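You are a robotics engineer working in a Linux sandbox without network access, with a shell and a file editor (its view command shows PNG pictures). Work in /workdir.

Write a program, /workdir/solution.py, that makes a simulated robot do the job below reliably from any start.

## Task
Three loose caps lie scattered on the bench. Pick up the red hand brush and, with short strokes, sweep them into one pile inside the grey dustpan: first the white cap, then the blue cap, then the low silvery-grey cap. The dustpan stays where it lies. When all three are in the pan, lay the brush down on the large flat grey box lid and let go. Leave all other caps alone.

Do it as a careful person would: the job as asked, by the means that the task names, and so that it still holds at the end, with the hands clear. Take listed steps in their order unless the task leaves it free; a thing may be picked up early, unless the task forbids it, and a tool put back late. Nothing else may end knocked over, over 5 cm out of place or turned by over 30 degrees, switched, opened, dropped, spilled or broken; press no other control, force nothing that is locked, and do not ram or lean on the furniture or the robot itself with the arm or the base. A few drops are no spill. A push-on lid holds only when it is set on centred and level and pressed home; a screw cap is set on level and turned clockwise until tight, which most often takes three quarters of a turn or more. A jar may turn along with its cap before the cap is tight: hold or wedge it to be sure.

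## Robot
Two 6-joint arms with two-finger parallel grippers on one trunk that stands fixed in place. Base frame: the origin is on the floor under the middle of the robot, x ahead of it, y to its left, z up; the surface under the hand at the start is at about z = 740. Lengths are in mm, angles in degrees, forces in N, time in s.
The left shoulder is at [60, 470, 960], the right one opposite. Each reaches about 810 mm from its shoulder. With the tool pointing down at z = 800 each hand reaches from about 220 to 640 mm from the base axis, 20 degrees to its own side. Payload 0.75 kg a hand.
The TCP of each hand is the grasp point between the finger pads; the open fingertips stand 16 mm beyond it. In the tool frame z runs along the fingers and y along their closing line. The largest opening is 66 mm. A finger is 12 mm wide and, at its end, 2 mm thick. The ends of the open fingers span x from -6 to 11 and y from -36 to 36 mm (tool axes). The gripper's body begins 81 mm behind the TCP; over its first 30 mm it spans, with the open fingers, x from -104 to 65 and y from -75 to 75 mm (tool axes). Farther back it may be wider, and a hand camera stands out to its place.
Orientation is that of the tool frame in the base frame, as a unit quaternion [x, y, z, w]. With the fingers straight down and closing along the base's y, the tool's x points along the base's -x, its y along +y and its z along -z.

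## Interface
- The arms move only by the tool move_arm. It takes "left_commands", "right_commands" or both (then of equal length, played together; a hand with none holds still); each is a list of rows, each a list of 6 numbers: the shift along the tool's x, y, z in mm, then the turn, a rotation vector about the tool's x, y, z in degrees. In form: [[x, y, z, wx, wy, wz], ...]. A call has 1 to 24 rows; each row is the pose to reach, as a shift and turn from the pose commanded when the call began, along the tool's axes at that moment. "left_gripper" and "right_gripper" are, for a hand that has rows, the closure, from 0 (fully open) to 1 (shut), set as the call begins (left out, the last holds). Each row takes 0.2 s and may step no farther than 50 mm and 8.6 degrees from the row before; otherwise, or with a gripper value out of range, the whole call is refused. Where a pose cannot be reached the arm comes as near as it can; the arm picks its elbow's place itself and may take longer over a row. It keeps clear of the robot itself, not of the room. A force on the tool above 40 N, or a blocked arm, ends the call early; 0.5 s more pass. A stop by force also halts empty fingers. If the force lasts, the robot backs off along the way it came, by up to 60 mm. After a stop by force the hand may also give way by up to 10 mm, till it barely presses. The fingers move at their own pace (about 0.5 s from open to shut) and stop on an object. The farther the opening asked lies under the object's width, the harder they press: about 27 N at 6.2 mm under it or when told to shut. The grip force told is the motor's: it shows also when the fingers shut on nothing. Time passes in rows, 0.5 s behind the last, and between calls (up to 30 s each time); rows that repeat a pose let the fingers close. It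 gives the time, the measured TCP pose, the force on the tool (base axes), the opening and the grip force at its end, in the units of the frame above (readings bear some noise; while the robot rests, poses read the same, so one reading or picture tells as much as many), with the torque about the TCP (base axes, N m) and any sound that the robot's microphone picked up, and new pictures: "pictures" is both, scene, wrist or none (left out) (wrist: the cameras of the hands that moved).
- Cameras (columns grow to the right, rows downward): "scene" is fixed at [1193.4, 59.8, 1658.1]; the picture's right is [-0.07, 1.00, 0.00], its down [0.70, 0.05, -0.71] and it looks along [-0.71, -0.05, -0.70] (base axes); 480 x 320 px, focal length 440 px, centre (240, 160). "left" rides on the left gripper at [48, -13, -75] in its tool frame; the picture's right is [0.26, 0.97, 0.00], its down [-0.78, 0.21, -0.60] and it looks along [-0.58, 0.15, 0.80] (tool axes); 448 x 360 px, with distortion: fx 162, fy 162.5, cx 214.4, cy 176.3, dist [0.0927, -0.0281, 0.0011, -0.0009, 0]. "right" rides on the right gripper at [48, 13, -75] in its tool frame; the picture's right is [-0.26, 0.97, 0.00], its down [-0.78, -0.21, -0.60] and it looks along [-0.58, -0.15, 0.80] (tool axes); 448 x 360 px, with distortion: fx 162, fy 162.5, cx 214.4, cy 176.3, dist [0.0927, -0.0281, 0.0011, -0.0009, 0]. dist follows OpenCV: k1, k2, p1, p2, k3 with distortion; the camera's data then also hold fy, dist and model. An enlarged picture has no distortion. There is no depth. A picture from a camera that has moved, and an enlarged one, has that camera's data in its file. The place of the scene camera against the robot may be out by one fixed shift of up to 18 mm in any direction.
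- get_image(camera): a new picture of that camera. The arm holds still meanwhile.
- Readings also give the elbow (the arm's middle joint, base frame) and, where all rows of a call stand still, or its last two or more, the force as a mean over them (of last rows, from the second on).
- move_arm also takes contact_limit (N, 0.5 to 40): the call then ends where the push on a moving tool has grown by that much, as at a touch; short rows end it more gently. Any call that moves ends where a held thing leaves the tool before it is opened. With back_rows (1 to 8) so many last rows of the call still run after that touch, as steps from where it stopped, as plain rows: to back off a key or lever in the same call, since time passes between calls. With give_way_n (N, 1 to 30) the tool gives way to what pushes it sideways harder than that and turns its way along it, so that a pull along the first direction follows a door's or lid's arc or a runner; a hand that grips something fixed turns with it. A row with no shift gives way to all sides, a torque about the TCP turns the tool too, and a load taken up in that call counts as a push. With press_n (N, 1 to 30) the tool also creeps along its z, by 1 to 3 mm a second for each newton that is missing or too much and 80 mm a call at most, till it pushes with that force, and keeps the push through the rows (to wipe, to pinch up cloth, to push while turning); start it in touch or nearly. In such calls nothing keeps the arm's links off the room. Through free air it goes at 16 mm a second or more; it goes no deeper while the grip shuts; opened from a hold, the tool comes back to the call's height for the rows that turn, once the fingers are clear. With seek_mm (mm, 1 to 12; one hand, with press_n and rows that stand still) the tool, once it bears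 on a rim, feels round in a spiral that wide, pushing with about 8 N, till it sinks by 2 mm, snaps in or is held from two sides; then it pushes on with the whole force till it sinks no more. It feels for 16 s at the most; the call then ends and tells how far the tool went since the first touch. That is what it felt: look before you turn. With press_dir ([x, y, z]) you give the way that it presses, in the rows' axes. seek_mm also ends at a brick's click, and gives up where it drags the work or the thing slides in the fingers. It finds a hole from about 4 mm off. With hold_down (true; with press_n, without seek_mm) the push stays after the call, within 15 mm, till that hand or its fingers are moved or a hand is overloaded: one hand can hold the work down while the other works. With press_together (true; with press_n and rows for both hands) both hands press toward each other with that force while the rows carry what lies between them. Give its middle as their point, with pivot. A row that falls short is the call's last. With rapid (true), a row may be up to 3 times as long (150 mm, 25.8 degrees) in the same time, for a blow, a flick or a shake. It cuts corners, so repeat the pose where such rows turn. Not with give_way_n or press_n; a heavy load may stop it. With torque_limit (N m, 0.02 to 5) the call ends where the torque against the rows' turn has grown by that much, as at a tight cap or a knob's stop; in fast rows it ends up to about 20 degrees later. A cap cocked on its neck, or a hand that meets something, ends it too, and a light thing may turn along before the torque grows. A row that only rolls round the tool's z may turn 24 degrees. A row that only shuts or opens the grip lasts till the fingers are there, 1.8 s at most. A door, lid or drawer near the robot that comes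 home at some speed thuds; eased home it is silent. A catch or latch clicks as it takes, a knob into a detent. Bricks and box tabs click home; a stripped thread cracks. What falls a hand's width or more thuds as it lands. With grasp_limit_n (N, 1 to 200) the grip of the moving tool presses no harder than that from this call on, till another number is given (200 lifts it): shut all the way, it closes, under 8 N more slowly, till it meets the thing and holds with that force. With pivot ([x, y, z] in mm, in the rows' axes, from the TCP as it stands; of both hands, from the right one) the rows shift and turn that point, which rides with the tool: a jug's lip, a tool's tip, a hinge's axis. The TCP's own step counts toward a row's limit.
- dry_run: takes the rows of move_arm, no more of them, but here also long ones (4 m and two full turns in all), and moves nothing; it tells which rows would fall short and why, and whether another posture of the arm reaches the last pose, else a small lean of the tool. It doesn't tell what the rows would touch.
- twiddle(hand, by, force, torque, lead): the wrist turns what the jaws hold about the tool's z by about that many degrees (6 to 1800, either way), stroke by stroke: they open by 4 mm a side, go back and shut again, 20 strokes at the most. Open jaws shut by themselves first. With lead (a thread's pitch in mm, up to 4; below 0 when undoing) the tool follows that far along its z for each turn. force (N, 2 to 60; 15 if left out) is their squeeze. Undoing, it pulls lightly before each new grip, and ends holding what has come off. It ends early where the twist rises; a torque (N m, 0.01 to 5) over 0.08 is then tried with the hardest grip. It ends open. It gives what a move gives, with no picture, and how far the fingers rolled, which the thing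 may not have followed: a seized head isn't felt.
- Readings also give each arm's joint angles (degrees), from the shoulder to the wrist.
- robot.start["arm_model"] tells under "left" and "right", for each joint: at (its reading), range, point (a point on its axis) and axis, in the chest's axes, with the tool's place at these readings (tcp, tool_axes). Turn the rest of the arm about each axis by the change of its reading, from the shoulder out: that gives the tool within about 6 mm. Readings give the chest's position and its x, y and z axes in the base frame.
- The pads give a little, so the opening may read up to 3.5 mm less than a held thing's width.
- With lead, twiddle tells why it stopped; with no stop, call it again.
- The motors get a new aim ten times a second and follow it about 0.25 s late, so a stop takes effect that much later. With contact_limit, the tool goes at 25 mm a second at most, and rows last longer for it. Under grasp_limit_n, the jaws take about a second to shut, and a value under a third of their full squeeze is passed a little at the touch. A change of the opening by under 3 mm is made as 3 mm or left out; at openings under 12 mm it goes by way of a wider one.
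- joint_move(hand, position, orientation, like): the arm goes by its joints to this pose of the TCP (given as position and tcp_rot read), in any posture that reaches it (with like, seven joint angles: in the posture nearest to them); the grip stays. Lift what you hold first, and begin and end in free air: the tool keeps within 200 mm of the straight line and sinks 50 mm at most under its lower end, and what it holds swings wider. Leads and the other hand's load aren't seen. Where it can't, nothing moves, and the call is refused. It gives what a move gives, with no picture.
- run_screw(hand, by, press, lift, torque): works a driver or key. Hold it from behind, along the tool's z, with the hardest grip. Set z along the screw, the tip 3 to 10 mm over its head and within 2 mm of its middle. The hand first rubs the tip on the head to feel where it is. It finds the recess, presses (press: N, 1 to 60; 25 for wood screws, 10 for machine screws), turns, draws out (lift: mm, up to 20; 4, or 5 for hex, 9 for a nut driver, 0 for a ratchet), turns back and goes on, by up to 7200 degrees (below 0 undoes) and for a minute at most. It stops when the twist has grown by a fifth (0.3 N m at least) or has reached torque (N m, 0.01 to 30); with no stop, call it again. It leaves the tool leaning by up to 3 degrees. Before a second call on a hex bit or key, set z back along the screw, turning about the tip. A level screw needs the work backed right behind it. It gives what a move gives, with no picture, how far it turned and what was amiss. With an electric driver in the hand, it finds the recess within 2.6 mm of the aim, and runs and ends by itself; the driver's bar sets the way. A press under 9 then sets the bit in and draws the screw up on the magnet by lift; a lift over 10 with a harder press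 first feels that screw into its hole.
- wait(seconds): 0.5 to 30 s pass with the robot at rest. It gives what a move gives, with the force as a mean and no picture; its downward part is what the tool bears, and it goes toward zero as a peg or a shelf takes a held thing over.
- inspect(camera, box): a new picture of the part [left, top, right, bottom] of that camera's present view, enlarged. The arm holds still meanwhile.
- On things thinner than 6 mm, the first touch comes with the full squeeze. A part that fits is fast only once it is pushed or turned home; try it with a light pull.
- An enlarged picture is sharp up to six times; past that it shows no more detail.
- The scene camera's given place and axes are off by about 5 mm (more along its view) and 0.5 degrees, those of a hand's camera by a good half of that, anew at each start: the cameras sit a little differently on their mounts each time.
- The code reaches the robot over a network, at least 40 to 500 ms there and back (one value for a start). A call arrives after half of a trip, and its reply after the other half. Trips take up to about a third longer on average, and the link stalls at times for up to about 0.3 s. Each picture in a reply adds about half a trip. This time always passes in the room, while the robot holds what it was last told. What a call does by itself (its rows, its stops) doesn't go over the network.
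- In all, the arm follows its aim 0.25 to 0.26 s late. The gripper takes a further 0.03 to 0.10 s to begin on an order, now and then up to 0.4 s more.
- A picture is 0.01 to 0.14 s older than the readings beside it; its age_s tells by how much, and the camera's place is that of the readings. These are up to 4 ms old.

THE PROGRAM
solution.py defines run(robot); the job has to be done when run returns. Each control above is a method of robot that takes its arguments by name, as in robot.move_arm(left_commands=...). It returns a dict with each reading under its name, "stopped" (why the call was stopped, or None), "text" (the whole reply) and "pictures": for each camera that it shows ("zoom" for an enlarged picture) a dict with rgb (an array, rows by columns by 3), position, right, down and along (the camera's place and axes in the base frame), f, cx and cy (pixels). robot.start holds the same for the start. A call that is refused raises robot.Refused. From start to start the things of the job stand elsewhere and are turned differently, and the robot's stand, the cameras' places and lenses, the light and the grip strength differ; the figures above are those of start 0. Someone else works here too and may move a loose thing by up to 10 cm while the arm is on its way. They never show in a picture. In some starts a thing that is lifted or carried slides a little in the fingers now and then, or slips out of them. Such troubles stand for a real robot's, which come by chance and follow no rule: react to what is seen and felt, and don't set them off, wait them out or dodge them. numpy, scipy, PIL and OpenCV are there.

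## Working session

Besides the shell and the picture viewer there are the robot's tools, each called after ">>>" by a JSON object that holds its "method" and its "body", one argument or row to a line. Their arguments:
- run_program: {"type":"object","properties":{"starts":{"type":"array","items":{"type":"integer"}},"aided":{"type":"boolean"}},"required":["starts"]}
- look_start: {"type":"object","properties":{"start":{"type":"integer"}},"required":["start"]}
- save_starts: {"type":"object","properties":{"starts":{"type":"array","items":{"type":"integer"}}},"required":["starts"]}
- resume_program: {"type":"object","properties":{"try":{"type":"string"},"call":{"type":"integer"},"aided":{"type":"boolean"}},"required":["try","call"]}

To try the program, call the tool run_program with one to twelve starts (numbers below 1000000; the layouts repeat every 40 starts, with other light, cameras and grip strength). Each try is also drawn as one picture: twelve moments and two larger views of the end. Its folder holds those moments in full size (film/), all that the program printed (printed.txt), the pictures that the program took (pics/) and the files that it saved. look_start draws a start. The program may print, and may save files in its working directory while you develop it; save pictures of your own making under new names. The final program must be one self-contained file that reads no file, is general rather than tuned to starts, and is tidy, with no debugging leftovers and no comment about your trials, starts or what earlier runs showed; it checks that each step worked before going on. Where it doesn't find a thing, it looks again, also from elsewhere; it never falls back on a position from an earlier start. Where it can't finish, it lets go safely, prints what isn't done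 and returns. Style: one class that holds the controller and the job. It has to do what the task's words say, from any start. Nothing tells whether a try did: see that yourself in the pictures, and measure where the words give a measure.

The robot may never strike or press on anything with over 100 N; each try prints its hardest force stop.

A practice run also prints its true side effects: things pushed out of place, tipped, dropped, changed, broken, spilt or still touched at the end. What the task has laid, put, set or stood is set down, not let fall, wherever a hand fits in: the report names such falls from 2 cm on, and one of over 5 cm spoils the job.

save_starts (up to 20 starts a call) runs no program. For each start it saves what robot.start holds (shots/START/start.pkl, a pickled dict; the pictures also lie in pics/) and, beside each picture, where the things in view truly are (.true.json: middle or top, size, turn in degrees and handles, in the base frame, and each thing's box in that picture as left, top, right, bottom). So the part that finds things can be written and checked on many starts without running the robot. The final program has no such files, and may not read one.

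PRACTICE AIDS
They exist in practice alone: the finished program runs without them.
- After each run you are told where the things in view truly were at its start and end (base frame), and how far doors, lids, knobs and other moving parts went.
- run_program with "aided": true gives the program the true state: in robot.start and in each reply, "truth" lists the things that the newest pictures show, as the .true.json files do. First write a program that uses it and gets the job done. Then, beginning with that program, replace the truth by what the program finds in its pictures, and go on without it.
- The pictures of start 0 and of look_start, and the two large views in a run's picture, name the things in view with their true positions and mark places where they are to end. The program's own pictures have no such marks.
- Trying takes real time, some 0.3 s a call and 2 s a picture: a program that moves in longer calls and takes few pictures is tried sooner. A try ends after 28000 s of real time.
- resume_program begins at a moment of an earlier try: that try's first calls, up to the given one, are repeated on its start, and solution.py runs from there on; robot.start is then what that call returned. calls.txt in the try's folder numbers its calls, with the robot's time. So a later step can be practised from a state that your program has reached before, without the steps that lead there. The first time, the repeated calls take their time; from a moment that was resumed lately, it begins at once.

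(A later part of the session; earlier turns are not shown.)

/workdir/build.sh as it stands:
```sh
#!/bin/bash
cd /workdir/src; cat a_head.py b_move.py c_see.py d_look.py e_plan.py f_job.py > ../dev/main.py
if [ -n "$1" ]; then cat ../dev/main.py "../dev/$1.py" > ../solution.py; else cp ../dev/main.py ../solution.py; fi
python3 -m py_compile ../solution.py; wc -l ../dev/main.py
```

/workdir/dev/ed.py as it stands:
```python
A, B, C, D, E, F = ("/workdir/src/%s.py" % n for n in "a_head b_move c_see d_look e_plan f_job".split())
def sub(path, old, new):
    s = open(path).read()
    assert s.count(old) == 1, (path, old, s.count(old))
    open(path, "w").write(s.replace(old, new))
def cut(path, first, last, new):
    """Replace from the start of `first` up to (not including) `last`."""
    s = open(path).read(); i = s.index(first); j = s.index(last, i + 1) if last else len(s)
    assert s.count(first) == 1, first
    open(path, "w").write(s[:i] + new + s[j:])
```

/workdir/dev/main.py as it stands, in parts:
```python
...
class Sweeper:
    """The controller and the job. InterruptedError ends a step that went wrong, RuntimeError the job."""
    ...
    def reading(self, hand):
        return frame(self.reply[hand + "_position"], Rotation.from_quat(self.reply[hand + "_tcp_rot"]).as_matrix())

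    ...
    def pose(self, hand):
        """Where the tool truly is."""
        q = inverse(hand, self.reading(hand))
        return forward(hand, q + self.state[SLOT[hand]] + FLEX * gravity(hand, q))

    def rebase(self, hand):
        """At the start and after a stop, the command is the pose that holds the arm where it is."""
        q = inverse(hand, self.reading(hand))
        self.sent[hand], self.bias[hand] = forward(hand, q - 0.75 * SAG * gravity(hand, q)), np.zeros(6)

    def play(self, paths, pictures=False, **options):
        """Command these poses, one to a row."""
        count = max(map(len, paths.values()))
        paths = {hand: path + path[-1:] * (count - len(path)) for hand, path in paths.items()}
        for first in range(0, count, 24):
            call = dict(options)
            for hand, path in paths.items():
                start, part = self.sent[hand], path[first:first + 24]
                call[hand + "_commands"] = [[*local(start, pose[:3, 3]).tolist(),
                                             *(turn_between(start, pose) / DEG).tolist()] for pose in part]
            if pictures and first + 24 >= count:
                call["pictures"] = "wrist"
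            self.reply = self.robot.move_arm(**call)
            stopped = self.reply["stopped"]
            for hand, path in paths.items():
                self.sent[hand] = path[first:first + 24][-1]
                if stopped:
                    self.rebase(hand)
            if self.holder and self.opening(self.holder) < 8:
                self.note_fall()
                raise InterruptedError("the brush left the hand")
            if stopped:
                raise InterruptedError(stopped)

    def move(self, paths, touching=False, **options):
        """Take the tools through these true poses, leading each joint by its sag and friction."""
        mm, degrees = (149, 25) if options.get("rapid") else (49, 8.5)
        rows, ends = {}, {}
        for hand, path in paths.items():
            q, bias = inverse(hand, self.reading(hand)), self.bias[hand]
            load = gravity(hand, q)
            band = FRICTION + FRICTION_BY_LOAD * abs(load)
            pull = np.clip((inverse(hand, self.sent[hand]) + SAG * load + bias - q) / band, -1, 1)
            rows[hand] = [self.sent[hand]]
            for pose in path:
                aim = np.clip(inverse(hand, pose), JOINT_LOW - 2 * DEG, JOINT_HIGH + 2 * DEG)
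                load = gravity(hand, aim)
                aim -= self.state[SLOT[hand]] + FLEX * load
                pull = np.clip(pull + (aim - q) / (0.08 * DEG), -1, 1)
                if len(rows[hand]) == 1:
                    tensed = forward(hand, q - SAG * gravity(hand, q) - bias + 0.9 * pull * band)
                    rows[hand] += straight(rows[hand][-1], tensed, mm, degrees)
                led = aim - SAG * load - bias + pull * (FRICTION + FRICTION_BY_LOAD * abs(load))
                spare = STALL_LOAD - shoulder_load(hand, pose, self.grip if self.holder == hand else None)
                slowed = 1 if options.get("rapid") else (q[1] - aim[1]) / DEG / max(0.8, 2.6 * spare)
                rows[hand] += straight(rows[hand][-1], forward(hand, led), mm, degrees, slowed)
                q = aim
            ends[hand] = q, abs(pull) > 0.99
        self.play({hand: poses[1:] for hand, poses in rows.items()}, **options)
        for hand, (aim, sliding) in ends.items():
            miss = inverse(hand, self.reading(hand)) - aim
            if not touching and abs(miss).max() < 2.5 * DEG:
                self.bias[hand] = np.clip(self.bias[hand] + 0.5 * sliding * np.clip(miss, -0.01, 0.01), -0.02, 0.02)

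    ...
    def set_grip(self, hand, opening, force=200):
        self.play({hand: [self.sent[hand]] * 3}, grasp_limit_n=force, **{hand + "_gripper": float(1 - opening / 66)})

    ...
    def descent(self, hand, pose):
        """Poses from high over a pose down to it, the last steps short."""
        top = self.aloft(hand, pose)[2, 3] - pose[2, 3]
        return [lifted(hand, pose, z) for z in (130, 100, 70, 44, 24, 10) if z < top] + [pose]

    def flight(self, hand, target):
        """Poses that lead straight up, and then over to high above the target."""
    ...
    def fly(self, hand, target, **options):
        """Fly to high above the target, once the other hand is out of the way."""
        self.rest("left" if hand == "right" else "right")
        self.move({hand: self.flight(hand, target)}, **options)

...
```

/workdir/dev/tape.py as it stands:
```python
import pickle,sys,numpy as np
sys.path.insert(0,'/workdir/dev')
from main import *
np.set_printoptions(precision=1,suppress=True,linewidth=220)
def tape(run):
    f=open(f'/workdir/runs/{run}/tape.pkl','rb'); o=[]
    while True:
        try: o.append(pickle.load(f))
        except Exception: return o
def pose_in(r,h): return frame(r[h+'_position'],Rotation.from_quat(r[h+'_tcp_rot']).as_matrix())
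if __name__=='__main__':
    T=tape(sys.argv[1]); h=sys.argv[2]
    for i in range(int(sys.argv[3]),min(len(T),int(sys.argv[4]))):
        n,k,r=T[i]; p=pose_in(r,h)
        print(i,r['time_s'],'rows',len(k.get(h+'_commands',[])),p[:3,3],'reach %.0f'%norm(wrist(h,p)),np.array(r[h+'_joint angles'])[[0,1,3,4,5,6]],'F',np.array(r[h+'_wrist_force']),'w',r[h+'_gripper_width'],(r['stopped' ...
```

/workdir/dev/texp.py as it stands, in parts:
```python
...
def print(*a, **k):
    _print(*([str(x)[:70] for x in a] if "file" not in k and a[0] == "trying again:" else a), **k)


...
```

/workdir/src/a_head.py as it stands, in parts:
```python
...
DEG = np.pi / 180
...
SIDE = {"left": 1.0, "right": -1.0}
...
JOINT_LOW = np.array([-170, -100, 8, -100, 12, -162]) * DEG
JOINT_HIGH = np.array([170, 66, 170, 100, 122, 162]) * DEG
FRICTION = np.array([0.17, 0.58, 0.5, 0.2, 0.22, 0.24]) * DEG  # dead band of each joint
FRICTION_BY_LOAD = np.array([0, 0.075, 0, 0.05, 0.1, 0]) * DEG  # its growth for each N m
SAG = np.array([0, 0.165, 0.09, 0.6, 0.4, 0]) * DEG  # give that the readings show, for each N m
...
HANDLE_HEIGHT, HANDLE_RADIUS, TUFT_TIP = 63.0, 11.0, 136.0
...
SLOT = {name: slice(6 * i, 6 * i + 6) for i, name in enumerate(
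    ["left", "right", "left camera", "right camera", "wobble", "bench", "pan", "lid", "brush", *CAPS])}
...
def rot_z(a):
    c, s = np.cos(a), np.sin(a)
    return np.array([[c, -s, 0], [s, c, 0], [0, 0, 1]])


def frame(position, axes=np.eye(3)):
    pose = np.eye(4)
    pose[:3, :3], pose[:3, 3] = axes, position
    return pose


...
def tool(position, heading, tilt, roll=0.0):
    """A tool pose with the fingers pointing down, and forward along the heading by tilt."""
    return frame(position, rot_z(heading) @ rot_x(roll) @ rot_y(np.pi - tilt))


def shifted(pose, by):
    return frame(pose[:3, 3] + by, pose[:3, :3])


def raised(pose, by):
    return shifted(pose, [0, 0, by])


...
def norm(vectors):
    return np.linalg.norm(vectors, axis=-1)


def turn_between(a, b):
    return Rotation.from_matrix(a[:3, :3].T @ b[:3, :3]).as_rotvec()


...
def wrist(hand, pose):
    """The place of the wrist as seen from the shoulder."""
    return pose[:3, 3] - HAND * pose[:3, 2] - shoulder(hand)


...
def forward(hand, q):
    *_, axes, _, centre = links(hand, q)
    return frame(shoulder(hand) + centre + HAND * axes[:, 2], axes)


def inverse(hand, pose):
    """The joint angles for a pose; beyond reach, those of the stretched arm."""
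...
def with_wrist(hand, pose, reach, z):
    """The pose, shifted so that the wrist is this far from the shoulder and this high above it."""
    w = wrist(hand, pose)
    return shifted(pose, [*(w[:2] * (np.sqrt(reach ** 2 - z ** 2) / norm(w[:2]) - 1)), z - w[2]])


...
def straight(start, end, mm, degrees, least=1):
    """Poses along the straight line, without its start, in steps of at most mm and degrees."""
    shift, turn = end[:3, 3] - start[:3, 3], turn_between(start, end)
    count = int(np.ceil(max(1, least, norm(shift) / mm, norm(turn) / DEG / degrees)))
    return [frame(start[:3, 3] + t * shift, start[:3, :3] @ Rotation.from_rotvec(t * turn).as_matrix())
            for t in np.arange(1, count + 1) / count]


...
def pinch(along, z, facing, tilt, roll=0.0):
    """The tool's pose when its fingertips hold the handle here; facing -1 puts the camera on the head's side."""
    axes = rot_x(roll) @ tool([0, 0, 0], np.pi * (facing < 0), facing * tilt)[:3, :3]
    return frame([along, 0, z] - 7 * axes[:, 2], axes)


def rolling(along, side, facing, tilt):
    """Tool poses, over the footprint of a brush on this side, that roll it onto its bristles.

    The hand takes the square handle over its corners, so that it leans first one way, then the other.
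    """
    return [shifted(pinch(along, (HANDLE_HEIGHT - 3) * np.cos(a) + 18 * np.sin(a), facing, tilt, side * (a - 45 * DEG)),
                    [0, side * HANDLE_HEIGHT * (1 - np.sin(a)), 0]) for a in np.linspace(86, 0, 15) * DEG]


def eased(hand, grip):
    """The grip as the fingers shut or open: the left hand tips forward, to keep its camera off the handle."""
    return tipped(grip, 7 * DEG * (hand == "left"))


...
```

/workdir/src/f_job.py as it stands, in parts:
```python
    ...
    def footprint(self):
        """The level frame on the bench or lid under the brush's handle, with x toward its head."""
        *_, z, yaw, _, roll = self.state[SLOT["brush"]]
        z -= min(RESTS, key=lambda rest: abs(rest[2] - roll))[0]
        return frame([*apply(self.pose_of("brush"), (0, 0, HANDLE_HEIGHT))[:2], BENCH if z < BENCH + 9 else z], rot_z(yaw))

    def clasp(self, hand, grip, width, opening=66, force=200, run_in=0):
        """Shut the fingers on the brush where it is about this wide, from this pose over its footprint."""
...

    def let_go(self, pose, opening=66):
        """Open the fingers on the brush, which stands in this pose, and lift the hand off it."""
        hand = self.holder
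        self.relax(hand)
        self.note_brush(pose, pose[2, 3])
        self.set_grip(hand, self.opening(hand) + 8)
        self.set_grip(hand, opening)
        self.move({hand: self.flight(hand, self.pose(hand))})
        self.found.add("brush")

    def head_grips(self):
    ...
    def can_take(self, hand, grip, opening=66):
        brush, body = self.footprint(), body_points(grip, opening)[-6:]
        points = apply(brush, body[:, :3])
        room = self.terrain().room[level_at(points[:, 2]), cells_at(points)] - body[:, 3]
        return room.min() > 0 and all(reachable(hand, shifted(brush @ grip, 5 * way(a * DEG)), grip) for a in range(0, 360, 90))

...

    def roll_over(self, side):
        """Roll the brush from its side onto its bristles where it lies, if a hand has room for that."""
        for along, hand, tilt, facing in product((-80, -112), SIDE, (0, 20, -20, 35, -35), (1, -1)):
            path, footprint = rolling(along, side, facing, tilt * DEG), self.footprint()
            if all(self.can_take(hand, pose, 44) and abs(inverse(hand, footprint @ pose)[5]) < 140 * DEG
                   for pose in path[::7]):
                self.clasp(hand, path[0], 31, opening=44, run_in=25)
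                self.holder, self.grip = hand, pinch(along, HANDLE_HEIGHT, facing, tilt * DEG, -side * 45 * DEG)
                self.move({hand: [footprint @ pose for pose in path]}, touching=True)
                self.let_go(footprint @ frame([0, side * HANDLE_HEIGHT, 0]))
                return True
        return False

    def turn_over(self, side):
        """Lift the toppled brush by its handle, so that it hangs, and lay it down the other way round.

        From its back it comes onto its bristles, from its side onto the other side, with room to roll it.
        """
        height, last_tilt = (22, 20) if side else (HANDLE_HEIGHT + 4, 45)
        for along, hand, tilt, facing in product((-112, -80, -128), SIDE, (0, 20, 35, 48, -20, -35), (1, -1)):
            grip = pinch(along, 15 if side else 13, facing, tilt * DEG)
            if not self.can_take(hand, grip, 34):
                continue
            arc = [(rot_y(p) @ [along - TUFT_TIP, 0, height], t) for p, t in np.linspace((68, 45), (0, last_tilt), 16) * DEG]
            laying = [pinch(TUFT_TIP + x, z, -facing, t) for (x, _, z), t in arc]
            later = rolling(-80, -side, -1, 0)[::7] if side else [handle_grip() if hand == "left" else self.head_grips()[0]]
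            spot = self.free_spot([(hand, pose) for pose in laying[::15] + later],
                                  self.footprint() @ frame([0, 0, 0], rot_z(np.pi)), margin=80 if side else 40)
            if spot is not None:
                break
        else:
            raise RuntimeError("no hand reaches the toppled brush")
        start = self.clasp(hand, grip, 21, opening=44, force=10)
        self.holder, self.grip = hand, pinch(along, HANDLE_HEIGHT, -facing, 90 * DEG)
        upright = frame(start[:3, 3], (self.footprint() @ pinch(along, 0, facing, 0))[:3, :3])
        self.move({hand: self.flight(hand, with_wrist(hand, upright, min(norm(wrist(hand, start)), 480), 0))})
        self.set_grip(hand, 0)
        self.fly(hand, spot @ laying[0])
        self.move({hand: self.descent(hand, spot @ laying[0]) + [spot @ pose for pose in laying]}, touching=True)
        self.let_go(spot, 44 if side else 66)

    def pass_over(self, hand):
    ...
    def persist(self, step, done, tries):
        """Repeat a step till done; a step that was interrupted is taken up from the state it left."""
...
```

```bash
cd /workdir && for r in 047_start128 047_start139; do grep -v -E "look|track_caps|search_b|find_b|check_b" runs/$r/log.txt | cut -c1-118 | grep -B4 -A0 -E "w 38\.[0-9]" | head -17; echo; done
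```

```text
    61 left [344. 136.  28.] F [2.6, -15.6, 10.4] b[436 172  18] y-20 p-0 r90 w 43.0 
    62 left [345. 137.  27.] F [-1.3, -2.7, 7.6] b[440 176  14] y-21 p0 r85 w 30.3 
    63 left [369. 207.  66.] F [0.7, -1.9, 7.0] b[439 174   1] y-19 p-3 r-0 w 30.3 
    64 left [368. 208.  66.] F [9.9, -4.4, -10.4] b[438 175   1] y-19 p-3 r-0 w 30.3 
    65 left [367. 208.  66.] F [1.0, 0.1, 0.2] b[395 106  69] y-34 p3 r-179 w 38.2 
--
    119 left [352. 136.  28.] F [0.5, -7.8, 8.3] b[440 174  18] y-18 p0 r90 w 44.2 
    120 left [352. 138.  26.] F [-1.8, 0.3, 6.8] b[443 178  17] y-20 p0 r88 w 30.3 
    121 left [371. 206.  66.] F [0.7, -1.9, 5.2] b[440 176   1] y-18 p-3 r3 w 30.3 
    122 left [370. 208.  65.] F [12.2, -3.9, -9.2] b[439 178   1] y-18 p-3 r3 w 30.3 
    123 left [369. 208.  65.] F [3.8, -1.5, -8.6] b[396 103  69] y-32 p3 r-179 w 38.2 
--
    159 left [471. 176.  32.] F [1.7, 0.4, 8.4] b[442  69  17] y-63 p0 r-89 w 43.6 
    160 left [468. 175.  29.] F [0.0, 0.8, 6.9] b[439  66  15] y-61 p-1 r-86 w 30.3 
    161 left [407. 145.  70.] F [1.9, -0.9, 9.2] b[451  74   0] y-64 p-3 r1 w 30.3 
    162 left [406. 146.  70.] F [7.1, -9.9, -9.8] b[448  73   1] y-65 p-3 r0 w 30.3 
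    163 left [405. 147.  69.] F [5.4, -7.9, -10.9] b[477  96  12] y-72 p0 r-83 w 38.2 

    43 left [364. 160.  32.] F [20.6, -12.3, -3.4] b[315 248  18] y75 p-0 r90 w 44.1 
    44 left [361. 159.  32.] F [14.9, -11.2, -0.6] b[314 250  17] y73 p0 r89 w 30.3 
    45 left [310. 171.  66.] F [7.9, -8.9, -9.1] b[325 249   0] y63 p-2 r25 w 30.0 
    46 left [327. 155.  80.] F [-8.7, 10.0, 1.3] b[337 233  12] y54 p6 r43 w 30.0 
    47 left [327. 155.  80.] F [-1.6, 1.8, 0.8] b[331 245  18] y49 p-0 r90 w 38.1 
```

```bash
cd /workdir/dev && python3 - <<'E'
from ed import *
cut(A,"def rolling(along","def eased(hand",'''def rolling(along, side, facing, tilt):
    """Tool poses, over the footprint of a brush on this side, that roll it onto its back.

    The hand takes the square handle over its corners, so that it leans first one way, then the other.
    """
    return [shifted(pinch(along, 22, facing, tilt, side * (a - 135 * DEG)), [0, side * 17 * np.cos(a), 0])
            for a in np.linspace(94, 176, 15) * DEG]


''')
sub(A,"np.sqrt(reach ** 2 - z ** 2) / norm(w[:2])","np.sqrt(max(reach ** 2 - z ** 2, 1e4)) / norm(w[:2])")
cut(F,"    def roll_over(self, side):","    def turn_over(self, side):",'''    def roll_over(self, side):
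        """Roll the brush from its side onto its back where it lies, if a hand has room for that."""
        for along, tilt, hand, facing in product((-80, -112), (0, 15, -15), SIDE, (1, -1)):
            grips = rolling(along, side, facing, tilt * DEG)
            path = [self.footprint() @ grip for grip in grips]
            turns = np.ptp([inverse(hand, pose) for pose in path], axis=0)
            if turns.max() < 150 * DEG and all(self.can_take(hand, grip, 44) for grip in grips[::7]):
                self.clasp(hand, grips[0], 31, opening=44, run_in=25)
                self.holder, self.grip = hand, pinch(along, HANDLE_HEIGHT, facing, tilt * DEG, -side * 135 * DEG)
                self.move({hand: path}, touching=True)
                self.let_go(self.footprint(), 44)
                return True
        return False

''')
sub(F,'''        self.set_grip(hand, opening)
        self.move({hand: self.flight(hand, self.pose(hand))})''','''        self.set_grip(hand, opening)
        if run_out:
            self.move({hand: [self.pose(hand) @ frame([0, 0, -run_out])]})
        self.move({hand: self.flight(hand, self.pose(hand))})''')
sub(F,"def let_go(self, pose, opening=66):","def let_go(self, pose, opening=66, run_out=0):")
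sub(F,"self.let_go(self.footprint(), 44)","self.let_go(self.footprint(), 44, run_out=30)")
sub(F,"later = rolling(-80, -side, -1, 0)[::7] if side","later = rolling(-80, -side, 1, 0)[::7] if side")
E
cd ..; ./build.sh texp
```

```text
1567 ../dev/main.py
```

>>> {"method": "run_program", "body": {
  "starts": [128,139],
  "aided": true
}}

```text
start 128: the program ran to its end; ended at 702 s after 249 calls; force stops 0; side effects: none; picture: runs/048_start128/film.png
truly, at the start (base frame, mm): hand brush middle [288.0, -254.0, 779.0], turned -80.0 degrees; ribbed cap middle [618.0, 60.0, 753.0], turned -141.0 degrees; dustpan middle [520.0, 330.0, 772.0], turned -120.0 degrees; ribbed cap middle [354.0, 56.0, 753.0], turned -39.0 degrees; short-shot cap middle [249.0, 148.0, 748.0], turned -145.0 degrees; packing box lid middle [537.0, -287.0, 749.0], turned -89.0 degrees
truly, at the end (base frame, mm): hand brush middle [456.0, 65.0, 779.0], turned -89.0 degrees; ribbed cap middle [618.0, 60.0, 753.0], turned -141.0 degrees; dustpan middle [522.0, 330.0, 772.0], turned -120.0 degrees; ribbed cap middle [256.0, 81.0, 753.0], turned -84.0 degrees; short-shot cap middle [249.0, 148.0, 748.0], turned -145.0 degrees; packing box lid middle [537.0, -287.0, 749.0], turned -89.0 degrees; marker pen middle [440.0, -600.0, 749.0], turned -70.0 degrees; sponge middle [540.0, -590.0, 756.0]; mould cleaner spray button middle [800.0, -145.0, 929.0], slid to -0.0 (shut 0.0, open 3.0)
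truly, parts that move: mould release spray button slides from 0 (shut) to 3 (open) mm: -0 at the start, -0 to -0 on the way, -0 at the end; mould cleaner spray button slides from 0 (shut) to 3 (open) mm: -0 at the start, -0 to -0 on the way, -0 at the end
roll_over b[437 -61  18] y12 p-0 r-90 -> no
turn_over b[437 -61  18] y12 p-0 r-90 -> b[455 119  18] y-49 p-0 r90
roll_over b[455 119  18] y-49 p-0 r90 -> b[407  72  69] y-46 p3 r180
turn_over b[407  72  69] y-46 p3 r180 -> b[449  43   0] y-105 p0 r-0
roll_over b[447 -57  18] y14 p-0 r-90 -> no
turn_over b[447 -57  18] y14 p-0 r-90 -> b[457 117  18] y-48 p-0 r90
roll_over b[457 117  18] y-48 p-0 r90 -> b[410  69  69] y-45 p3 r180
turn_over b[410  69  69] y-45 p3 r180 -> b[455  66   0] y-90 p-0 r0
roll_over b[453  72  17] y-56 p0 r-89 -> b[517 107  73] y-59 p5 r-180
turn_over b[517 107  73] y-59 p5 r-180 -> b[453  68   0] y-90 p-0 r0
roll_over b[442 -58  18] y12 p-0 r-90 -> no
turn_over b[442 -58  18] y12 p-0 r-90 -> b[456 116  18] y-48 p-0 r90
roll_over b[456 116  18] y-48 p-0 r90 -> b[409  68  69] y-45 p3 r180
turn_over b[409  68  69] y-45 p3 r180 -> b[456  65   0] y-89 p0 r-0

start 139: the program ran to its end; ended at 255 s after 101 calls; force stops 0; side effects: hand brush was dropped, not set down; picture: runs/048_start139/film.png
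truly, at the start (base frame, mm): hand brush middle [307.0, -340.0, 779.0], turned 63.0 degrees; ribbed cap middle [592.0, -39.0, 753.0], turned -86.0 degrees; dustpan middle [634.0, 249.0, 772.0], turned 161.0 degrees; ribbed cap middle [384.0, -22.0, 753.0], turned 124.0 degrees; short-shot cap middle [275.0, 93.0, 748.0], turned 25.0 degrees; packing box lid middle [590.0, -290.0, 749.0], turned -90.0 degrees
truly, at the end (base frame, mm): hand brush middle [367.0, 325.0, 758.0], turned -80.0 degrees; ribbed cap middle [592.0, -39.0, 753.0], turned -86.0 degrees; dustpan middle [634.0, 249.0, 772.0], turned 161.0 degrees; ribbed cap middle [384.0, -22.0, 753.0], turned 124.0 degrees; short-shot cap middle [275.0, 93.0, 748.0], turned 25.0 degrees; packing box lid middle [590.0, -290.0, 749.0], turned -90.0 degrees; marker pen middle [490.0, -650.0, 749.0], turned -70.0 degrees
truly, parts that move: mould cleaner spray button slides from 0 (shut) to 3 (open) mm: -0 at the start, -0 to -0 on the way, -0 at the end; left bench drawer slides from 0 (shut) to 360 (open) mm: 0 at the start, 0 to 0 on the way, 0 at the end
roll_over b[311 246  18] y79 p-0 r90 -> b[385 242  69] y81 p3 r-179
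turn_over b[385 242  69] y81 p3 r-179 -> b[355 302   0] y-106 p0 r-0
roll_over b[329 318  18] y-80 p-0 r-90 -> no
turn_over b[329 318  18] y-80 p-0 r-90 -> trying again: the grip missed the brush
roll_over b[329 318  18] y-80 p-0 r-90 -> no
turn_over b[329 318  18] y-80 p-0 r-90 -> trying again: the grip missed the brush
roll_over b[329 318  18] y-80 p-0 r-90 -> no
turn_over b[329 318  18] y-80 p-0 r-90 -> trying again: the grip missed the brush
['  File "solution.py", line 1540, in persist', '    raise RuntimeError("too many tries")', 'RuntimeError: too many tries']
```

```bash
cd /workdir && grep -v -E "look|track_caps" runs/048_start139/log.txt | cut -c1-118 | tail -14; cd dev; python3 - <<'E'
from tape import *
T=tape("048_start139")
for i in (97,98,99): print(T[i][2]["left_joint angles"])
E
```

```text
    93 left [368. 452.  56.] F [-0.5, -0.2, 5.1] b[329 318  18] y-80 p-0 r-90 w 0.0 
    94 left [369. 453.  56.] F [-2.3, 2.0, 0.1] b[329 318  18] y-80 p-0 r-90 w 66.0 
    95 left [354. 372. 272.] F [3.2, -0.2, -7.5] b[329 318  18] y-80 p-0 r-90 w 66.0 
    96 left [415. 221. 278.] F [-12.9, 9.6, -6.5] b[329 318  18] y-80 p-0 r-90 w 66.0 
[96 240s] search_brush [(51, 90), (113, -90), (18, 180)]
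[96 240s] find_brush brush[325 326]/-82/r-90/z21 e[-42   1]/-2.1
roll_over
turn_over
    97 left [414. 220. 275.] F [17.5, -10.9, 3.7] b[329 318  18] y-80 p-0 r-90 w 66.0 
[97 244s] check_brush left True brush[327 327]/-83/r-90/z21 e[-40   2]/-2.6
    98 left [377. 459. 157.] F [13.9, -0.6, -2.0] b[329 318  18] y-80 p-0 r-90 w 44.1 
    99 left [372. 453.  59.] F [2.4, 0.3, 6.0] b[329 318  18] y-80 p-0 r-90 w 44.1 
    100 left [371. 452.  57.] F [2.6, -1.4, 5.0] b[329 318  18] y-80 p-0 r-90 w 0.0 
    101 left [371. 452.  57.] F [0.3, -0.1, 1.6] b[329 318  18] y-80 p-0 r-90 w 66.0 
[34.0, 14.7, 0.0, 79.3, 4.6, 85.2, 24.5]
[0.9, 1.7, 0.0, 120.9, 4.2, 58.1, -76.7]
[2.1, 14.5, 0.0, 127.9, 4.6, 38.1, -77.2]
```

```bash
cd /workdir/dev; python3 - <<'E'
from tape import *
np.set_printoptions(precision=0,suppress=True)
T=tape("048_start139")
for i in (99,): print(np.array(T[i][1]["left_commands"])[:,:3].T, T[i][2]["state"][SLOT["brush"]], T[i][2]["state"][SLOT["lid"]],T[i][2]["text"][-300:])
E
```

```text
[[  9.  -1.   1.   3.   4.   5.   6.   6.]
 [  3.  -4.  -5.  -6.  -7.  -8.  -8.  -8.]
 [-24.  12.  42.  68.  88. 102. 112. 112.]] [327. 327. 761.   5.   0.  -2.] [ 589. -285.  740.    2.    0.    0.] per_width: 65.4
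right_gripper_force: 0.1
right_joint angles: [-16.7, -15.9, 0.0, 97.8, 3.8, 97.4, 7.4]
right_elbow: [36.0, -463.1, 1265.1]
left joints allow a turn about the tool's z of: [90.0, -250.0]
chest position: [0.1, -0.1, 959.9]
chest axes: [[1.0, 0.0, 0.0], [0.0, 1.0, 0.0], [0.0, 0.0, 1.0]]
```

```bash
cd /workdir/dev; cat tape.py; python3 - <<'E'
from tape import *
np.set_printoptions(precision=0,suppress=True)
T=tape("048_start139"); h="left"; sent=pose_in(T[0][2],h)
for i,(n,k,r) in enumerate(T):
    if h+"_commands" in k:
        c=np.array(k[h+"_commands"][-1]); sent=sent@frame(c[:3],Rotation.from_rotvec(c[3:]*DEG).as_matrix())
        if r["stopped"]: sent=pose_in(r,h)
        if 66<i<84: print(i,pose_in(r,h)[:3,3]-sent[:3,3],turn_between(sent,pose_in(r,h))/DEG,r["left_joint angles"],[l[:150] for l in r["text"].splitlines() if not l.startswith(("left_","right_","chest","time","left joints","right joints"))])
E
```

```text
import pickle,sys,numpy as np
sys.path.insert(0,'/workdir/dev')
from main import *
np.set_printoptions(precision=1,suppress=True,linewidth=220)
def tape(run):
    f=open(f'/workdir/runs/{run}/tape.pkl','rb'); o=[]
    while True:
        try: o.append(pickle.load(f))
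        except Exception: return o
def pose_in(r,h): return frame(r[h+'_position'],Rotation.from_quat(r[h+'_tcp_rot']).as_matrix())
if __name__=='__main__':
    T=tape(sys.argv[1]); h=sys.argv[2]
    for i in range(int(sys.argv[3]),min(len(T),int(sys.argv[4]))):
        n,k,r=T[i]; p=pose_in(r,h)
        print(i,r['time_s'],'rows',len(k.get(h+'_commands',[])),p[:3,3],'reach %.0f'%norm(wrist(h,p)),np.array(r[h+'_joint angles'])[[0,1,3,4,5,6]],'F',np.array(r[h+'_wrist_force']),'w',r[h+'_gripper_width'],(r['stopped'] or '')[:18])
67 [ -5.  -4. -11.] [-1.  2. -1.] [-14.6, 22.9, 0.0, 112.9, 41.6, 74.7, 37.9] []
68 [ -3.   2. -10.] [ 0.  2. -1.] [29.1, 2.2, 0.0, 103.8, 1.5, 72.7, 13.3] []
69 [2. 0. 2.] [-0.  0. -0.] [59.8, -19.2, 0.0, 112.4, -8.0, 70.2, 31.1] []
70 [-1. -2.  9.] [ 1. -1.  0.] [52.8, -6.5, 0.0, 116.5, -11.5, 55.1, 42.7] []
71 [ 3. -3.  4.] [-1. -1.  0.] [2.5, 12.7, 0.0, 123.1, 39.8, 59.2, -127.7] []
72 [ 3. -2.  6.] [-1. -1.  1.] [2.5, 21.3, 0.0, 124.3, 44.2, 51.4, -135.7] []
73 [ 3. -2.  5.] [-1. -1.  0.] [2.5, 21.4, 0.0, 124.3, 44.2, 51.3, -135.7] []
74 [-1. -0. -6.] [ 1. -1. -1.] [2.8, 4.8, 0.0, 117.6, 35.7, 69.4, -118.8] []
75 [ 0. -2. -4.] [ 1. -1. -0.] [-0.1, -19.6, 0.0, 149.2, 57.1, 40.7, -138.4] []
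76 [12. -0. 42.] [-3.  0. -5.] [-0.3, -1.3, 0.0, 155.5, 89.3, 32.4, -175.4] ['left hand out of reach, approached as far as the arm can: row 7 (row 7: joint 6 at its end (1 is at the shoulder); short by 7.0 mm and 6.0 degrees)']
77 [ 4.  2. 32.] [-1.  0. -6.] [-0.6, -9.7, 0.0, 153.7, 73.9, 32.8, -151.3] []
78 [ 5.  2. 34.] [-1.  0. -6.] [-0.6, -10.1, 0.0, 153.7, 73.9, 32.8, -151.2] []
79 [ 6.  3. 34.] [-1.  0. -6.] [-0.7, -10.2, 0.0, 153.6, 73.7, 32.8, -150.8] []
80 [ 6.  5. 33.] [-1.  1. -6.] [-1.2, -18.4, 0.0, 150.1, 59.4, 35.7, -127.7] []
81 [12. 16. 40.] [-4. -1. -5.] [15.3, 9.8, 0.0, 88.9, 10.4, 98.2, -159.1] []
82 [-0. 18. 33.] [-3. -2. -4.] [-22.5, 17.2, 0.0, 86.0, 27.5, 104.1, -136.7] []
83 [ 5. 14. 27.] [-3. -3. -6.] [-7.6, 0.9, 0.0, 101.7, 12.0, 94.0, -152.8] []
```

```bash
cd /workdir/dev; python3 - <<'E'
from tape import *
import os,re,collections
np.set_printoptions(precision=0,suppress=True)
kinds=collections.Counter(); n=0
for run in sorted(os.listdir("../runs")):
    if run<"030" or not os.path.exists(f"../runs/{run}/tape.pkl"): continue
    T=tape(run); n+=1
    for i,(nm,k,r) in enumerate(T[1:],1):
        for l in r["text"].splitlines():
            if not l.startswith(("left_","right_","chest","time","left joints","right joints","truth")):
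                key=re.sub(r"[-\d.]+","#",l)[:170]; kinds[key]+=1
                if "reach" in l: print(run,i,l[l.index(":"):][:150],"|",r["stopped"] and r["stopped"][:10])
print(n)
for k,v in kinds.most_common(25): print(v,k)
E
```

```text
036_start88 70 : row 17 (row 17: joint 5 at its end (1 is at the shoulder); short by 8.0 mm and 2.0 degrees) | None
036_start88 75 : row 1 (row 1: joint 5 at its end (1 is at the shoulder); short by 32.0 mm and 3.0 degrees) | None
036_start88 76 : row 1 (row 1: joint 5 at its end (1 is at the shoulder); short by 48.0 mm and 7.0 degrees) | None
036_start88 77 : row 1 (row 1: joint 5 at its end (1 is at the shoulder); short by 45.0 mm and 3.0 degrees) | None
036_start88 78 : row 1 (row 1: joint 5 at its end (1 is at the shoulder); short by 45.0 mm and 3.0 degrees) | None
036_start88 79 : row 1 (row 1: the arm can't take that pose from this posture; short by 34.0 mm and 4.0 degrees) | None
036_start88 80 : row 1 (row 1: joint 5 at its end (1 is at the shoulder); short by 31.0 mm and 7.0 degrees) | None
036_start88 81 : row 1 (row 1: the arm can't take that pose from this posture; short by 18.0 mm and 4.0 degrees) | None
036_start88 82 : row 1 (row 1: joint 5 at its end (1 is at the shoulder); short by 31.0 mm and 8.0 degrees) | None
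036_start88 83 : row 1 (row 1: the arm can't take that pose from this posture; short by 18.0 mm and 2.0 degrees) | None
036_start88 84 : row 1 (row 1: joint 5 at its end (1 is at the shoulder); short by 36.0 mm and 2.0 degrees) | None
036_start88 85 : row 1 (row 1: the arm can't take that pose from this posture; short by 43.0 mm and 8.0 degrees) | None
036_start88 86 : row 1 (row 1: joint 5 at its end (1 is at the shoulder); short by 30.0 mm and 2.0 degrees) | None
036_start88 89 : row 5 (row 5: joint 5 at its end (1 is at the shoulder); short by 33.0 mm and 8.0 degrees) | None
036_start88 92 : row 4 (row 4: the arm is stretched; short by 33.0 mm and 8.0 degrees) | None
044_start128 53 : row 4 (row 4: the arm would meet the robot's body; short by 1.0 mm and 6.0 degrees) | None
044_start128 58 : row 2 (row 2: joint 6 at its end (1 is at the shoulder); short by 5.0 mm and 2.0 degrees) | None
044_start128 59 : row 1 (row 1: joint 6 at its end (1 is at the shoulder); short by 14.0 mm and 7.0 degrees) | None
044_start128 61 : row 1 (row 1: joint 6 at its end (1 is at the shoulder); short by 18.0 mm and 8.0 degrees) | None
044_start128 62 : row 1 (row 1: joint 6 at its end (1 is at the shoulder); short by 19.0 mm and 8.0 degrees) | None
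044_start128 64 : row 6 (row 6: joint 6 at its end (1 is at the shoulder); short by 7.0 mm and 6.0 degrees) | None
044_start128 65 : row 1 (row 1: joint 6 at its end (1 is at the shoulder); short by 30.0 mm and 1.0 degrees) | None
044_start128 68 : row 1 (row 1: joint 6 at its end (1 is at the shoulder); short by 2.0 mm and 5.0 degrees) | None
044_start128 70 : row 3 (row 3: joint 6 at its end (1 is at the shoulder); short by 24.0 mm and 5.0 degrees) | None
044_start128 71 : row 1 (row 1: joint 6 at its end (1 is at the shoulder); short by 13.0 mm and 6.0 degrees) | None
044_start128 72 : row 1 (row 1: joint 6 at its end (1 is at the shoulder); short by 25.0 mm and 7.0 degrees) | None
044_start128 74 : row 4 (row 4: joint 6 at its end (1 is at the shoulder); short by 5.0 mm and 3.0 degrees) | None
044_start128 75 : row 4 (row 4: joint 6 at its end (1 is at the shoulder); short by 27.0 mm and 0.0 degrees) | None
044_start128 78 : row 2 (row 2: joint 6 at its end (1 is at the shoulder); short by 8.0 mm and 8.0 degrees) | None
044_start128 79 : row 1 (row 1: joint 6 at its end (1 is at the shoulder); short by 42.0 mm and 6.0 degrees) | stopped in
046_start139 44 : row 14 (row 14: joint 6 at its end (1 is at the shoulder); short by 6.0 mm and 9.0 degrees) | None
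046_start139 50 : row 1 (row 1: joint 5 at its end (1 is at the shoulder); short by 39.0 mm and 7.0 degrees) | None
046_start139 62 : row 15 (row 15: joint 6 at its end (1 is at the shoulder); short by 3.0 mm and 6.0 degrees) | None
046_start139 67 : row 3 (row 3: joint 2 at its end (1 is at the shoulder); short by 17.0 mm and 7.0 degrees) | None
046_start139 69 : row 2 (row 2: joint 2 at its end (1 is at the shoulder); short by 24.0 mm and 8.0 degrees) | None
046_start139 71 : row 2 (row 2: the arm is stretched; short by 32.0 mm and 5.0 degrees) | None
046_start139 72 : row 1 (row 1: the arm is stretched; short by 30.0 mm and 5.0 degrees) | None
046_start139 73 : row 11 (row 11: joint 2 at its end (1 is at the shoulder); short by 16.0 mm and 1.0 degrees) | None
046_start139 76 : row 3 (row 3: joint 2 at its end (1 is at the shoulder); short by 26.0 mm and 8.0 degrees) | None
046_start139 77 : row 1 (row 1: the arm is stretched; short by 28.0 mm and 3.0 degrees) | None
046_start139 78 : row 1 (row 1: joint 2 at its end (1 is at the shoulder); short by 19.0 mm and 6.0 degrees) | None
046_start139 79 : row 5 (row 5: the arm would meet the robot's body; short by 5.0 mm and 1.0 degrees) | None
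046_start139 80 : row 1 (row 1: the arm would meet the robot's body; short by 36.0 mm and 8.0 degrees) | None
046_start139 81 : row 1 (row 1: the arm would meet the robot's body; short by 20.0 mm and 8.0 degrees) | None
046_start139 82 : row 1 (row 1: the arm would meet the robot's body; short by 17.0 mm and 3.0 degrees) | None
047_start128 51 : row 22 (row 22: the arm would meet the robot's body; short by 5.0 mm and 0.0 degrees) | None
047_start128 175 : row 5 (row 5: joint 5 at its end (1 is at the shoulder); short by 7.0 mm and 0.0 degrees) | None
047_start128 177 : row 3 (row 3: joint 5 at its end (1 is at the shoulder); short by 8.0 mm and 3.0 degrees) | None
047_start128 178 : row 2 (row 2: joint 5 at its end (1 is at the shoulder); short by 22.0 mm and 1.0 degrees) | None
047_start128 179 : row 1 (row 1: joint 5 at its end (1 is at the shoulder); short by 8.0 mm and 2.0 degrees) | None
047_start128 180 : row 1 (row 1: joint 5 at its end (1 is at the shoulder); short by 9.0 mm and 2.0 degrees) | None
047_start139 45 : row 16 (row 16: joint 6 at its end (1 is at the shoulder); short by 7.0 mm and 10.0 degrees) | None
047_start139 52 : row 2 (row 2: joint 5 at its end (1 is at the shoulder); short by 15.0 mm and 3.0 degrees) | None
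047_start139 53 : row 1 (row 1: joint 5 at its end (1 is at the shoulder); short by 20.0 mm and 7.0 degrees) | None
047_start139 59 : row 5 (row 5: the arm is stretched; short by 33.0 mm and 3.0 degrees) | None
047_start139 60 : row 1 (row 1: the arm is stretched; short by 30.0 mm and 7.0 degrees) | None
047_start139 63 : row 3 (row 3: the arm is stretched; short by 38.0 mm and 0.0 degrees) | None
047_start139 64 : row 1 (row 1: the arm is stretched; short by 48.0 mm and 3.0 degrees) | None
048_start139 76 : row 7 (row 7: joint 6 at its end (1 is at the shoulder); short by 7.0 mm and 6.0 degrees) | None
61
205 stops so far: #, the hardest at # N
67 stopped in row # (left hand): the force on the tool passed its limit at # N (the readings are from after the stop); the commanded pose is now the measured one
41 left hand out of reach, approached as far as the arm can: row # (row #: joint # at its end (# is at the shoulder); short by # mm and # degrees)
8 left hand out of reach, approached as far as the arm can: row # (row #: the arm is stretched; short by # mm and # degrees)
6 stopped in row # (left hand): the force on the tool changed by as much as was asked; the commanded pose now lies on the row's line, as far along as the tool got
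6 left hand out of reach, approached as far as the arm can: row # (row #: the arm would meet the robot's body; short by # mm and # degrees)
4 left hand out of reach, approached as far as the arm can: row # (row #: the arm can't take that pose from this posture; short by # mm and # degrees)
3 stopped in row # (right hand): the force on the tool changed by as much as was asked; the commanded pose now lies on the row's line, as far along as the tool got
1 heard: thud, thud
1 heard: thud
```

```bash
cd /workdir/dev; python3 - <<'E'
from tape import *
T=tape("048_start139"); r=T[76][2]
print({k:(v if k not in ("text","truth","state","pictures") else "") for k,v in r.items()})
T=tape("036_start88")
for i in (69,70): print(i,len(T[i][1]["left_commands"]),T[i][2]["left_joint angles"],T[i][2]["left_position"],T[i][2]["holder"])
E
grep -n -E "^\[(6[5-9]|7[0-5]) " ../runs/036_start88/log.txt | cut -c1-170
```

```text
{'stopped': None, 'text': '', 'time_s': 190.2, 'left_position': [315.7, 364.1, 838.8], 'left_tcp_rot': [0.683, 0.644, -0.054, 0.34], 'left_wrist_force': [0.7, 0.3, 5.1], 'left_moment': [-0.04, 0.05, -0.18], 'left_gripper_width': 21.6, 'left_gripper_force': 33.3, 'left_joint angles': [-0.3, -1.3, 0.0, 155.5, 89.3, 32.4, -175.4], 'left_elbow': [113.1, 470.0, 1260.7], 'left hand out of reach, approached as far as the arm can': 'row 7 (row 7: joint 6 at its end (1 is at the shoulder); short by 7.0 mm and 6.0 degrees)', 'right_position': [326.9, -536.3, 1107.8], 'right_tcp_rot': [0.205, 0.978, 0.032, 0.009], 'right_wrist_force': [0.5, 0.2, -0.2], 'right_moment': [-0.02, 0.01, -0.01], 'right_gripper_width': 65.4, 'right_gripper_force': 0.1, 'right_joint angles': [-16.7, -15.9, 0.0, 97.8, 3.8, 97.4, 7.4], 'right_elbow': [36.0, -463.1, 1265.1], "left joints allow a turn about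 the tool's z of": [0.0, -350.0], 'chest position': [0.1, -0.1, 959.9], 'chest axes': [[1.0, 0.0, 0.0], [0.0, 1.0, 0.0], [0.0, 0.0, 1.0]], 'truth': '', 'pictures': '', 'state': '', 'holder': 'left'}
69 6 [65.6, 52.9, 0.0, 32.1, -11.9, 120.9, 151.6] [292.7, 41.5, 943.7] left
70 24 [65.6, 20.8, 0.0, 53.7, -18.1, 125.5, 144.5] [263.3, 144.1, 1119.5] left
84:[65 208s] look left {'pan': True, 'bench': None, 'lid': None}
85:[65 208s] track_caps []
86:[67 214s] look left {'pan': None, 'bench': True, 'lid': None}
87:[67 214s] track_caps []
88:[68 219s] look left {'pan': True, 'bench': None, 'lid': None}
89:[68 219s] track_caps []
90:[69 221s] look left {'pan': True, 'bench': None, 'lid': None}
91:[69 221s] track_caps []
92:[71 231s] look left {'pan': None, 'bench': True, 'lid': None}
93:[71 231s] track_caps ['grey']
94:[71 231s] find_cap grey[258 152] e[9 4] pan[439 182]/60 e[5 1]/0.2 age 1 slide -3.25 w 19.9 OFF along -101 side 0
95:[71 231s] next_stroke grey at [-116.7  141.8] dir -7 turn -68 L 100.0 hold [  1. 116.  14. -28.]  price 13.7
96:[73 239s] sweep_stroke 
97:[74 242s] look left {'pan': True, 'bench': None, 'lid': None}
98:[74 242s] track_caps []
99:[75 244s] look left {'pan': True, 'bench': None, 'lid': None}
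100:[75 244s] track_caps []
```

```bash
cd /workdir/dev; python3 - <<'E'
from tape import *
T=tape("048_start139"); m=T[0][2]["arm_model"]["left"]
print(m.keys() if isinstance(m,dict) else len(m))
js=m["joints"] if isinstance(m,dict) and "joints" in m else m
print([j["range"] for j in js if isinstance(j,dict)] if not isinstance(js,dict) else js)
E
```

```text
dict_keys(['at', 'range', 'point', 'axis', 'slides', 'tcp', 'tool_axes'])
{'at': [52.8, 21.48, 0.0, 73.93, 0.03, 85.32, 52.64], 'range': [[-175.0, 175.0], [-104.0, 70.0], [0.0, 0.0], [2.0, 178.0], [-175.0, 175.0], [-105.0, 126.0], [-175.0, 175.0]], 'point': [[60.0, 470.0, -48.0], [60.0, 470.0, 0.0], [60.0, 470.0, 0.0], [159.9, 338.4, 257.4], [280.3, 179.8, 238.5], [340.5, 100.5, 229.1], [339.7, 101.5, 124.4]], 'axis': [[0.0, 0.0, -1.0], [0.7965, 0.6046, 0.0], [0.0, 0.0, 0.0], [0.7965, 0.6046, 0.0], [-0.602, 0.793, 0.0942], [0.7965, 0.6047, -0.0005], [0.0081, -0.0098, 0.9999]], 'slides': [False, False, False, False, False, False, False], 'tcp': [339.0, 102.4, 29.4], 'tool_axes': [[-1.0, 0.0019, 0.0073], [0.0019, 1.0, 0.0098], [-0.0073, 0.0098, -0.9999]]}
```

```bash
cd /workdir/dev; cat > jexp.py <<'E'

np.set_printoptions(precision=1, suppress=True, linewidth=200)
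def run(robot):
    s=Sweeper(robot); h="left"
    A,B=tool([420,250,900],0,20*DEG),tool([480,330,860],-0.5,40*DEG)
    def probe(tag):
        o=[]
        for P in (A,B,A):
            s.bias[h]=np.zeros(6); s.move({h:straight(s.pose(h),P,40,7)},touching=True); o.append((s.pose(h)[:3,3]-P[:3,3]).round(0))
        print(tag,*o)
    def overreach():
        s.play({h:straight(s.sent[h],shifted(s.sent[h],[330,0,60]),45,7)}); print([v for k,v in s.reply.items() if "reach" in k])
    def by_joints():
        q=np.clip(inverse(h,s.reading(h)),JOINT_LOW,JOINT_HIGH); pose=raised(forward(h,q),10); t=s.reply["time_s"]
        try:
            s.reply=robot.joint_move(hand=h,position=pose[:3,3].tolist(),orientation=Rotation.from_matrix(pose[:3,:3]).as_quat().tolist(),like=s.reply[h+"_joint angles"])
            s.sent[h]=pose; print("moved",s.reading(h)[:3,3]-pose[:3,3],s.reply["time_s"]-t,[l for l in s.reply["text"].splitlines() if not l.startswith(("left","right","chest","time"))])
        except robot.Refused as e: print("refused",e)
    probe("start")
    by_joints(); probe("joint")
    s.play({h:straight(s.sent[h],s.sent[h]@frame([0,0,0],rot_z(3.1)),45,8)}); print([v for k,v in s.reply.items() if "reach" in k]); s.rebase(h); probe("rebased")
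    by_joints(); probe("joint")
    s.play({h:straight(s.sent[h],s.sent[h]@frame([0,0,0],rot_z(3.1)),45,8)}); print([v for k,v in s.reply.items() if "reach" in k]); by_joints(); probe("joint")
E
cd ..; ./build.sh jexp
```

```text
1567 ../dev/main.py
```

>>> {"method": "run_program", "body": {
  "starts": [139],
  "aided": true
}}

```text
start 139: the program ran to its end; ended at 51 s after 22 calls; force stops 0; side effects: none; picture: runs/049_start139/film.png
truly, at the start (base frame, mm): hand brush middle [307.0, -340.0, 779.0], turned 63.0 degrees; ribbed cap middle [592.0, -39.0, 753.0], turned -86.0 degrees; dustpan middle [634.0, 249.0, 772.0], turned 161.0 degrees; ribbed cap middle [384.0, -22.0, 753.0], turned 124.0 degrees; short-shot cap middle [275.0, 93.0, 748.0], turned 25.0 degrees; packing box lid middle [590.0, -290.0, 749.0], turned -90.0 degrees
truly, at the end (base frame, mm): hand brush middle [307.0, -340.0, 779.0], turned 63.0 degrees; ribbed cap middle [592.0, -39.0, 753.0], turned -86.0 degrees; dustpan middle [634.0, 249.0, 772.0], turned 161.0 degrees; ribbed cap middle [384.0, -22.0, 753.0], turned 124.0 degrees; short-shot cap middle [275.0, 93.0, 748.0], turned 25.0 degrees; packing box lid middle [590.0, -290.0, 749.0], turned -90.0 degrees
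start [-0. -1. -2.] [-4. -2. -2.] [-0. -0.  0.]
moved [ -2.5   1.6 -10.4] 1.0 []
joint [-1.  1. -0.] [-3. -4. -2.] [ 1. -1. -1.]
[]
rebased [-1.  2. -3.] [-15. -12.  -1.] [ -0. -15.   1.]
moved [ -2.6   1.8 -10.6] 0.8000000000000007 []
joint [-0.  0. -1.] [-2. -2. -3.] [-0.  0.  0.]
[]
moved [ -3.5   2.9 -10.6] 0.8000000000000043 []
joint [-1.  1. -1.] [-14. -12.   3.] [  2. -15.   7.]
```

```bash
cd /workdir/dev && python3 - <<'E'
from ed import *
sub(A,'''JOINT_HIGH = np.array([170, 66, 170, 100, 122, 162]) * DEG
''','''JOINT_HIGH = np.array([170, 66, 170, 100, 122, 162]) * DEG
JOINT_STOPS = np.array([[-174, -103, 3, -174, -104, -174], [174, 69, 177, 174, 125, 174]]) * DEG
''')
sub(B,'''    def play(self, paths, pictures=False, **options):''','''    def anchor(self, hand):
        """After a row that fell short the command is unknown; a small move by the joints gives a known one."""
        pose = raised(forward(hand, np.clip(inverse(hand, self.reading(hand)), JOINT_LOW, JOINT_HIGH)), 15)
        try:
            self.reply = self.robot.joint_move(hand=hand, position=pose[:3, 3].tolist(),
                                               orientation=Rotation.from_matrix(pose[:3, :3]).as_quat().tolist(),
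                                               like=self.reply[hand + "_joint angles"])
        except self.robot.Refused:
            return
        if self.reply["stopped"]:
            self.rebase(hand)
        else:
            self.sent[hand] = pose

    def play(self, paths, pictures=False, **options):''')
sub(B,'''            stopped = self.reply["stopped"]
            for hand, path in paths.items():
                self.sent[hand] = path[first:first + 24][-1]
                if stopped:
                    self.rebase(hand)
''','''            stopped, short = self.reply["stopped"], "out of reach" in self.reply["text"]
            for hand, path in paths.items():
                self.sent[hand] = path[first:first + 24][-1]
                if stopped or short:
                    self.rebase(hand)
                if short:
                    self.anchor(hand)
''')
sub(B,'''            if stopped:
                raise InterruptedError(stopped)
''','''            if stopped or short:
                raise InterruptedError(stopped or "a pose was out of reach")
''')
sub(B,'''                led = aim - SAG * load - bias + pull * (FRICTION + FRICTION_BY_LOAD * abs(load))
''','''                led = np.clip(aim - SAG * load - bias + pull * (FRICTION + FRICTION_BY_LOAD * abs(load)), *JOINT_STOPS)
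''')
sub(F,'''                self.move({hand: path}, touching=True)
                self.let_go(self.footprint(), 44, run_out=30)
''','''                try:
                    self.move({hand: path}, touching=True)
                finally:
                    if self.holder:
                        self.let_go(self.footprint(), 44, run_out=30)
''')
sub(F,'''        self.move({hand: self.flight(hand, with_wrist(hand, upright, min(norm(wrist(hand, start)), 480), 0))})
        self.set_grip(hand, 0)
        self.fly(hand, spot @ laying[0])
        self.move({hand: self.descent(hand, spot @ laying[0]) + [spot @ pose for pose in laying]}, touching=True)
        self.let_go(spot, 44 if side else 66)
''','''        self.hanging = Record(top=with_wrist(hand, upright, np.clip(norm(wrist(hand, start)), 380, 480), 0),
                              path=[spot @ pose for pose in laying], spot=spot, opening=44 if side else 66)
        self.persist(self.lay_hanging, lambda: not self.holder, 4)

    def lay_hanging(self):
        hand, plan = self.holder, self.hanging
        self.move({hand: self.flight(hand, plan.top)})
        self.set_grip(hand, 0)
        self.fly(hand, plan.path[0])
        self.move({hand: self.descent(hand, plan.path[0]) + plan.path}, touching=True)
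        self.let_go(plan.spot, plan.opening)
''')
sub(F,'''        self.hanging = Record(top=with_wrist(hand, upright, np.clip(norm(wrist(hand, start)), 380, 480), 0),
                              path=[spot @ pose for pose in laying], spot=spot, opening=44 if side else 66)
        self.persist(self.lay_hanging, lambda: not self.holder, 4)

    def lay_hanging(self):
        hand, plan = self.holder, self.hanging
        self.move({hand: self.flight(hand, plan.top)})
        self.set_grip(hand, 0)
        self.fly(hand, plan.path[0])
        self.move({hand: self.descent(hand, plan.path[0]) + plan.path}, touching=True)
        self.let_go(plan.spot, plan.opening)
''','''
        def hang_and_lay():
            self.move({hand: self.flight(hand, with_wrist(hand, upright, np.clip(norm(wrist(hand, start)), 380, 480), 0))})
            self.set_grip(hand, 0)
            self.fly(hand, spot @ laying[0])
            self.move({hand: self.descent(hand, spot @ laying[0]) + [spot @ pose for pose in laying]}, touching=True)
            self.let_go(spot, 44 if side else 66)

        self.persist(hang_and_lay, lambda: not self.holder, 4)
''')
E
cd ..; ./build.sh texp
```

```text
1591 ../dev/main.py
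```

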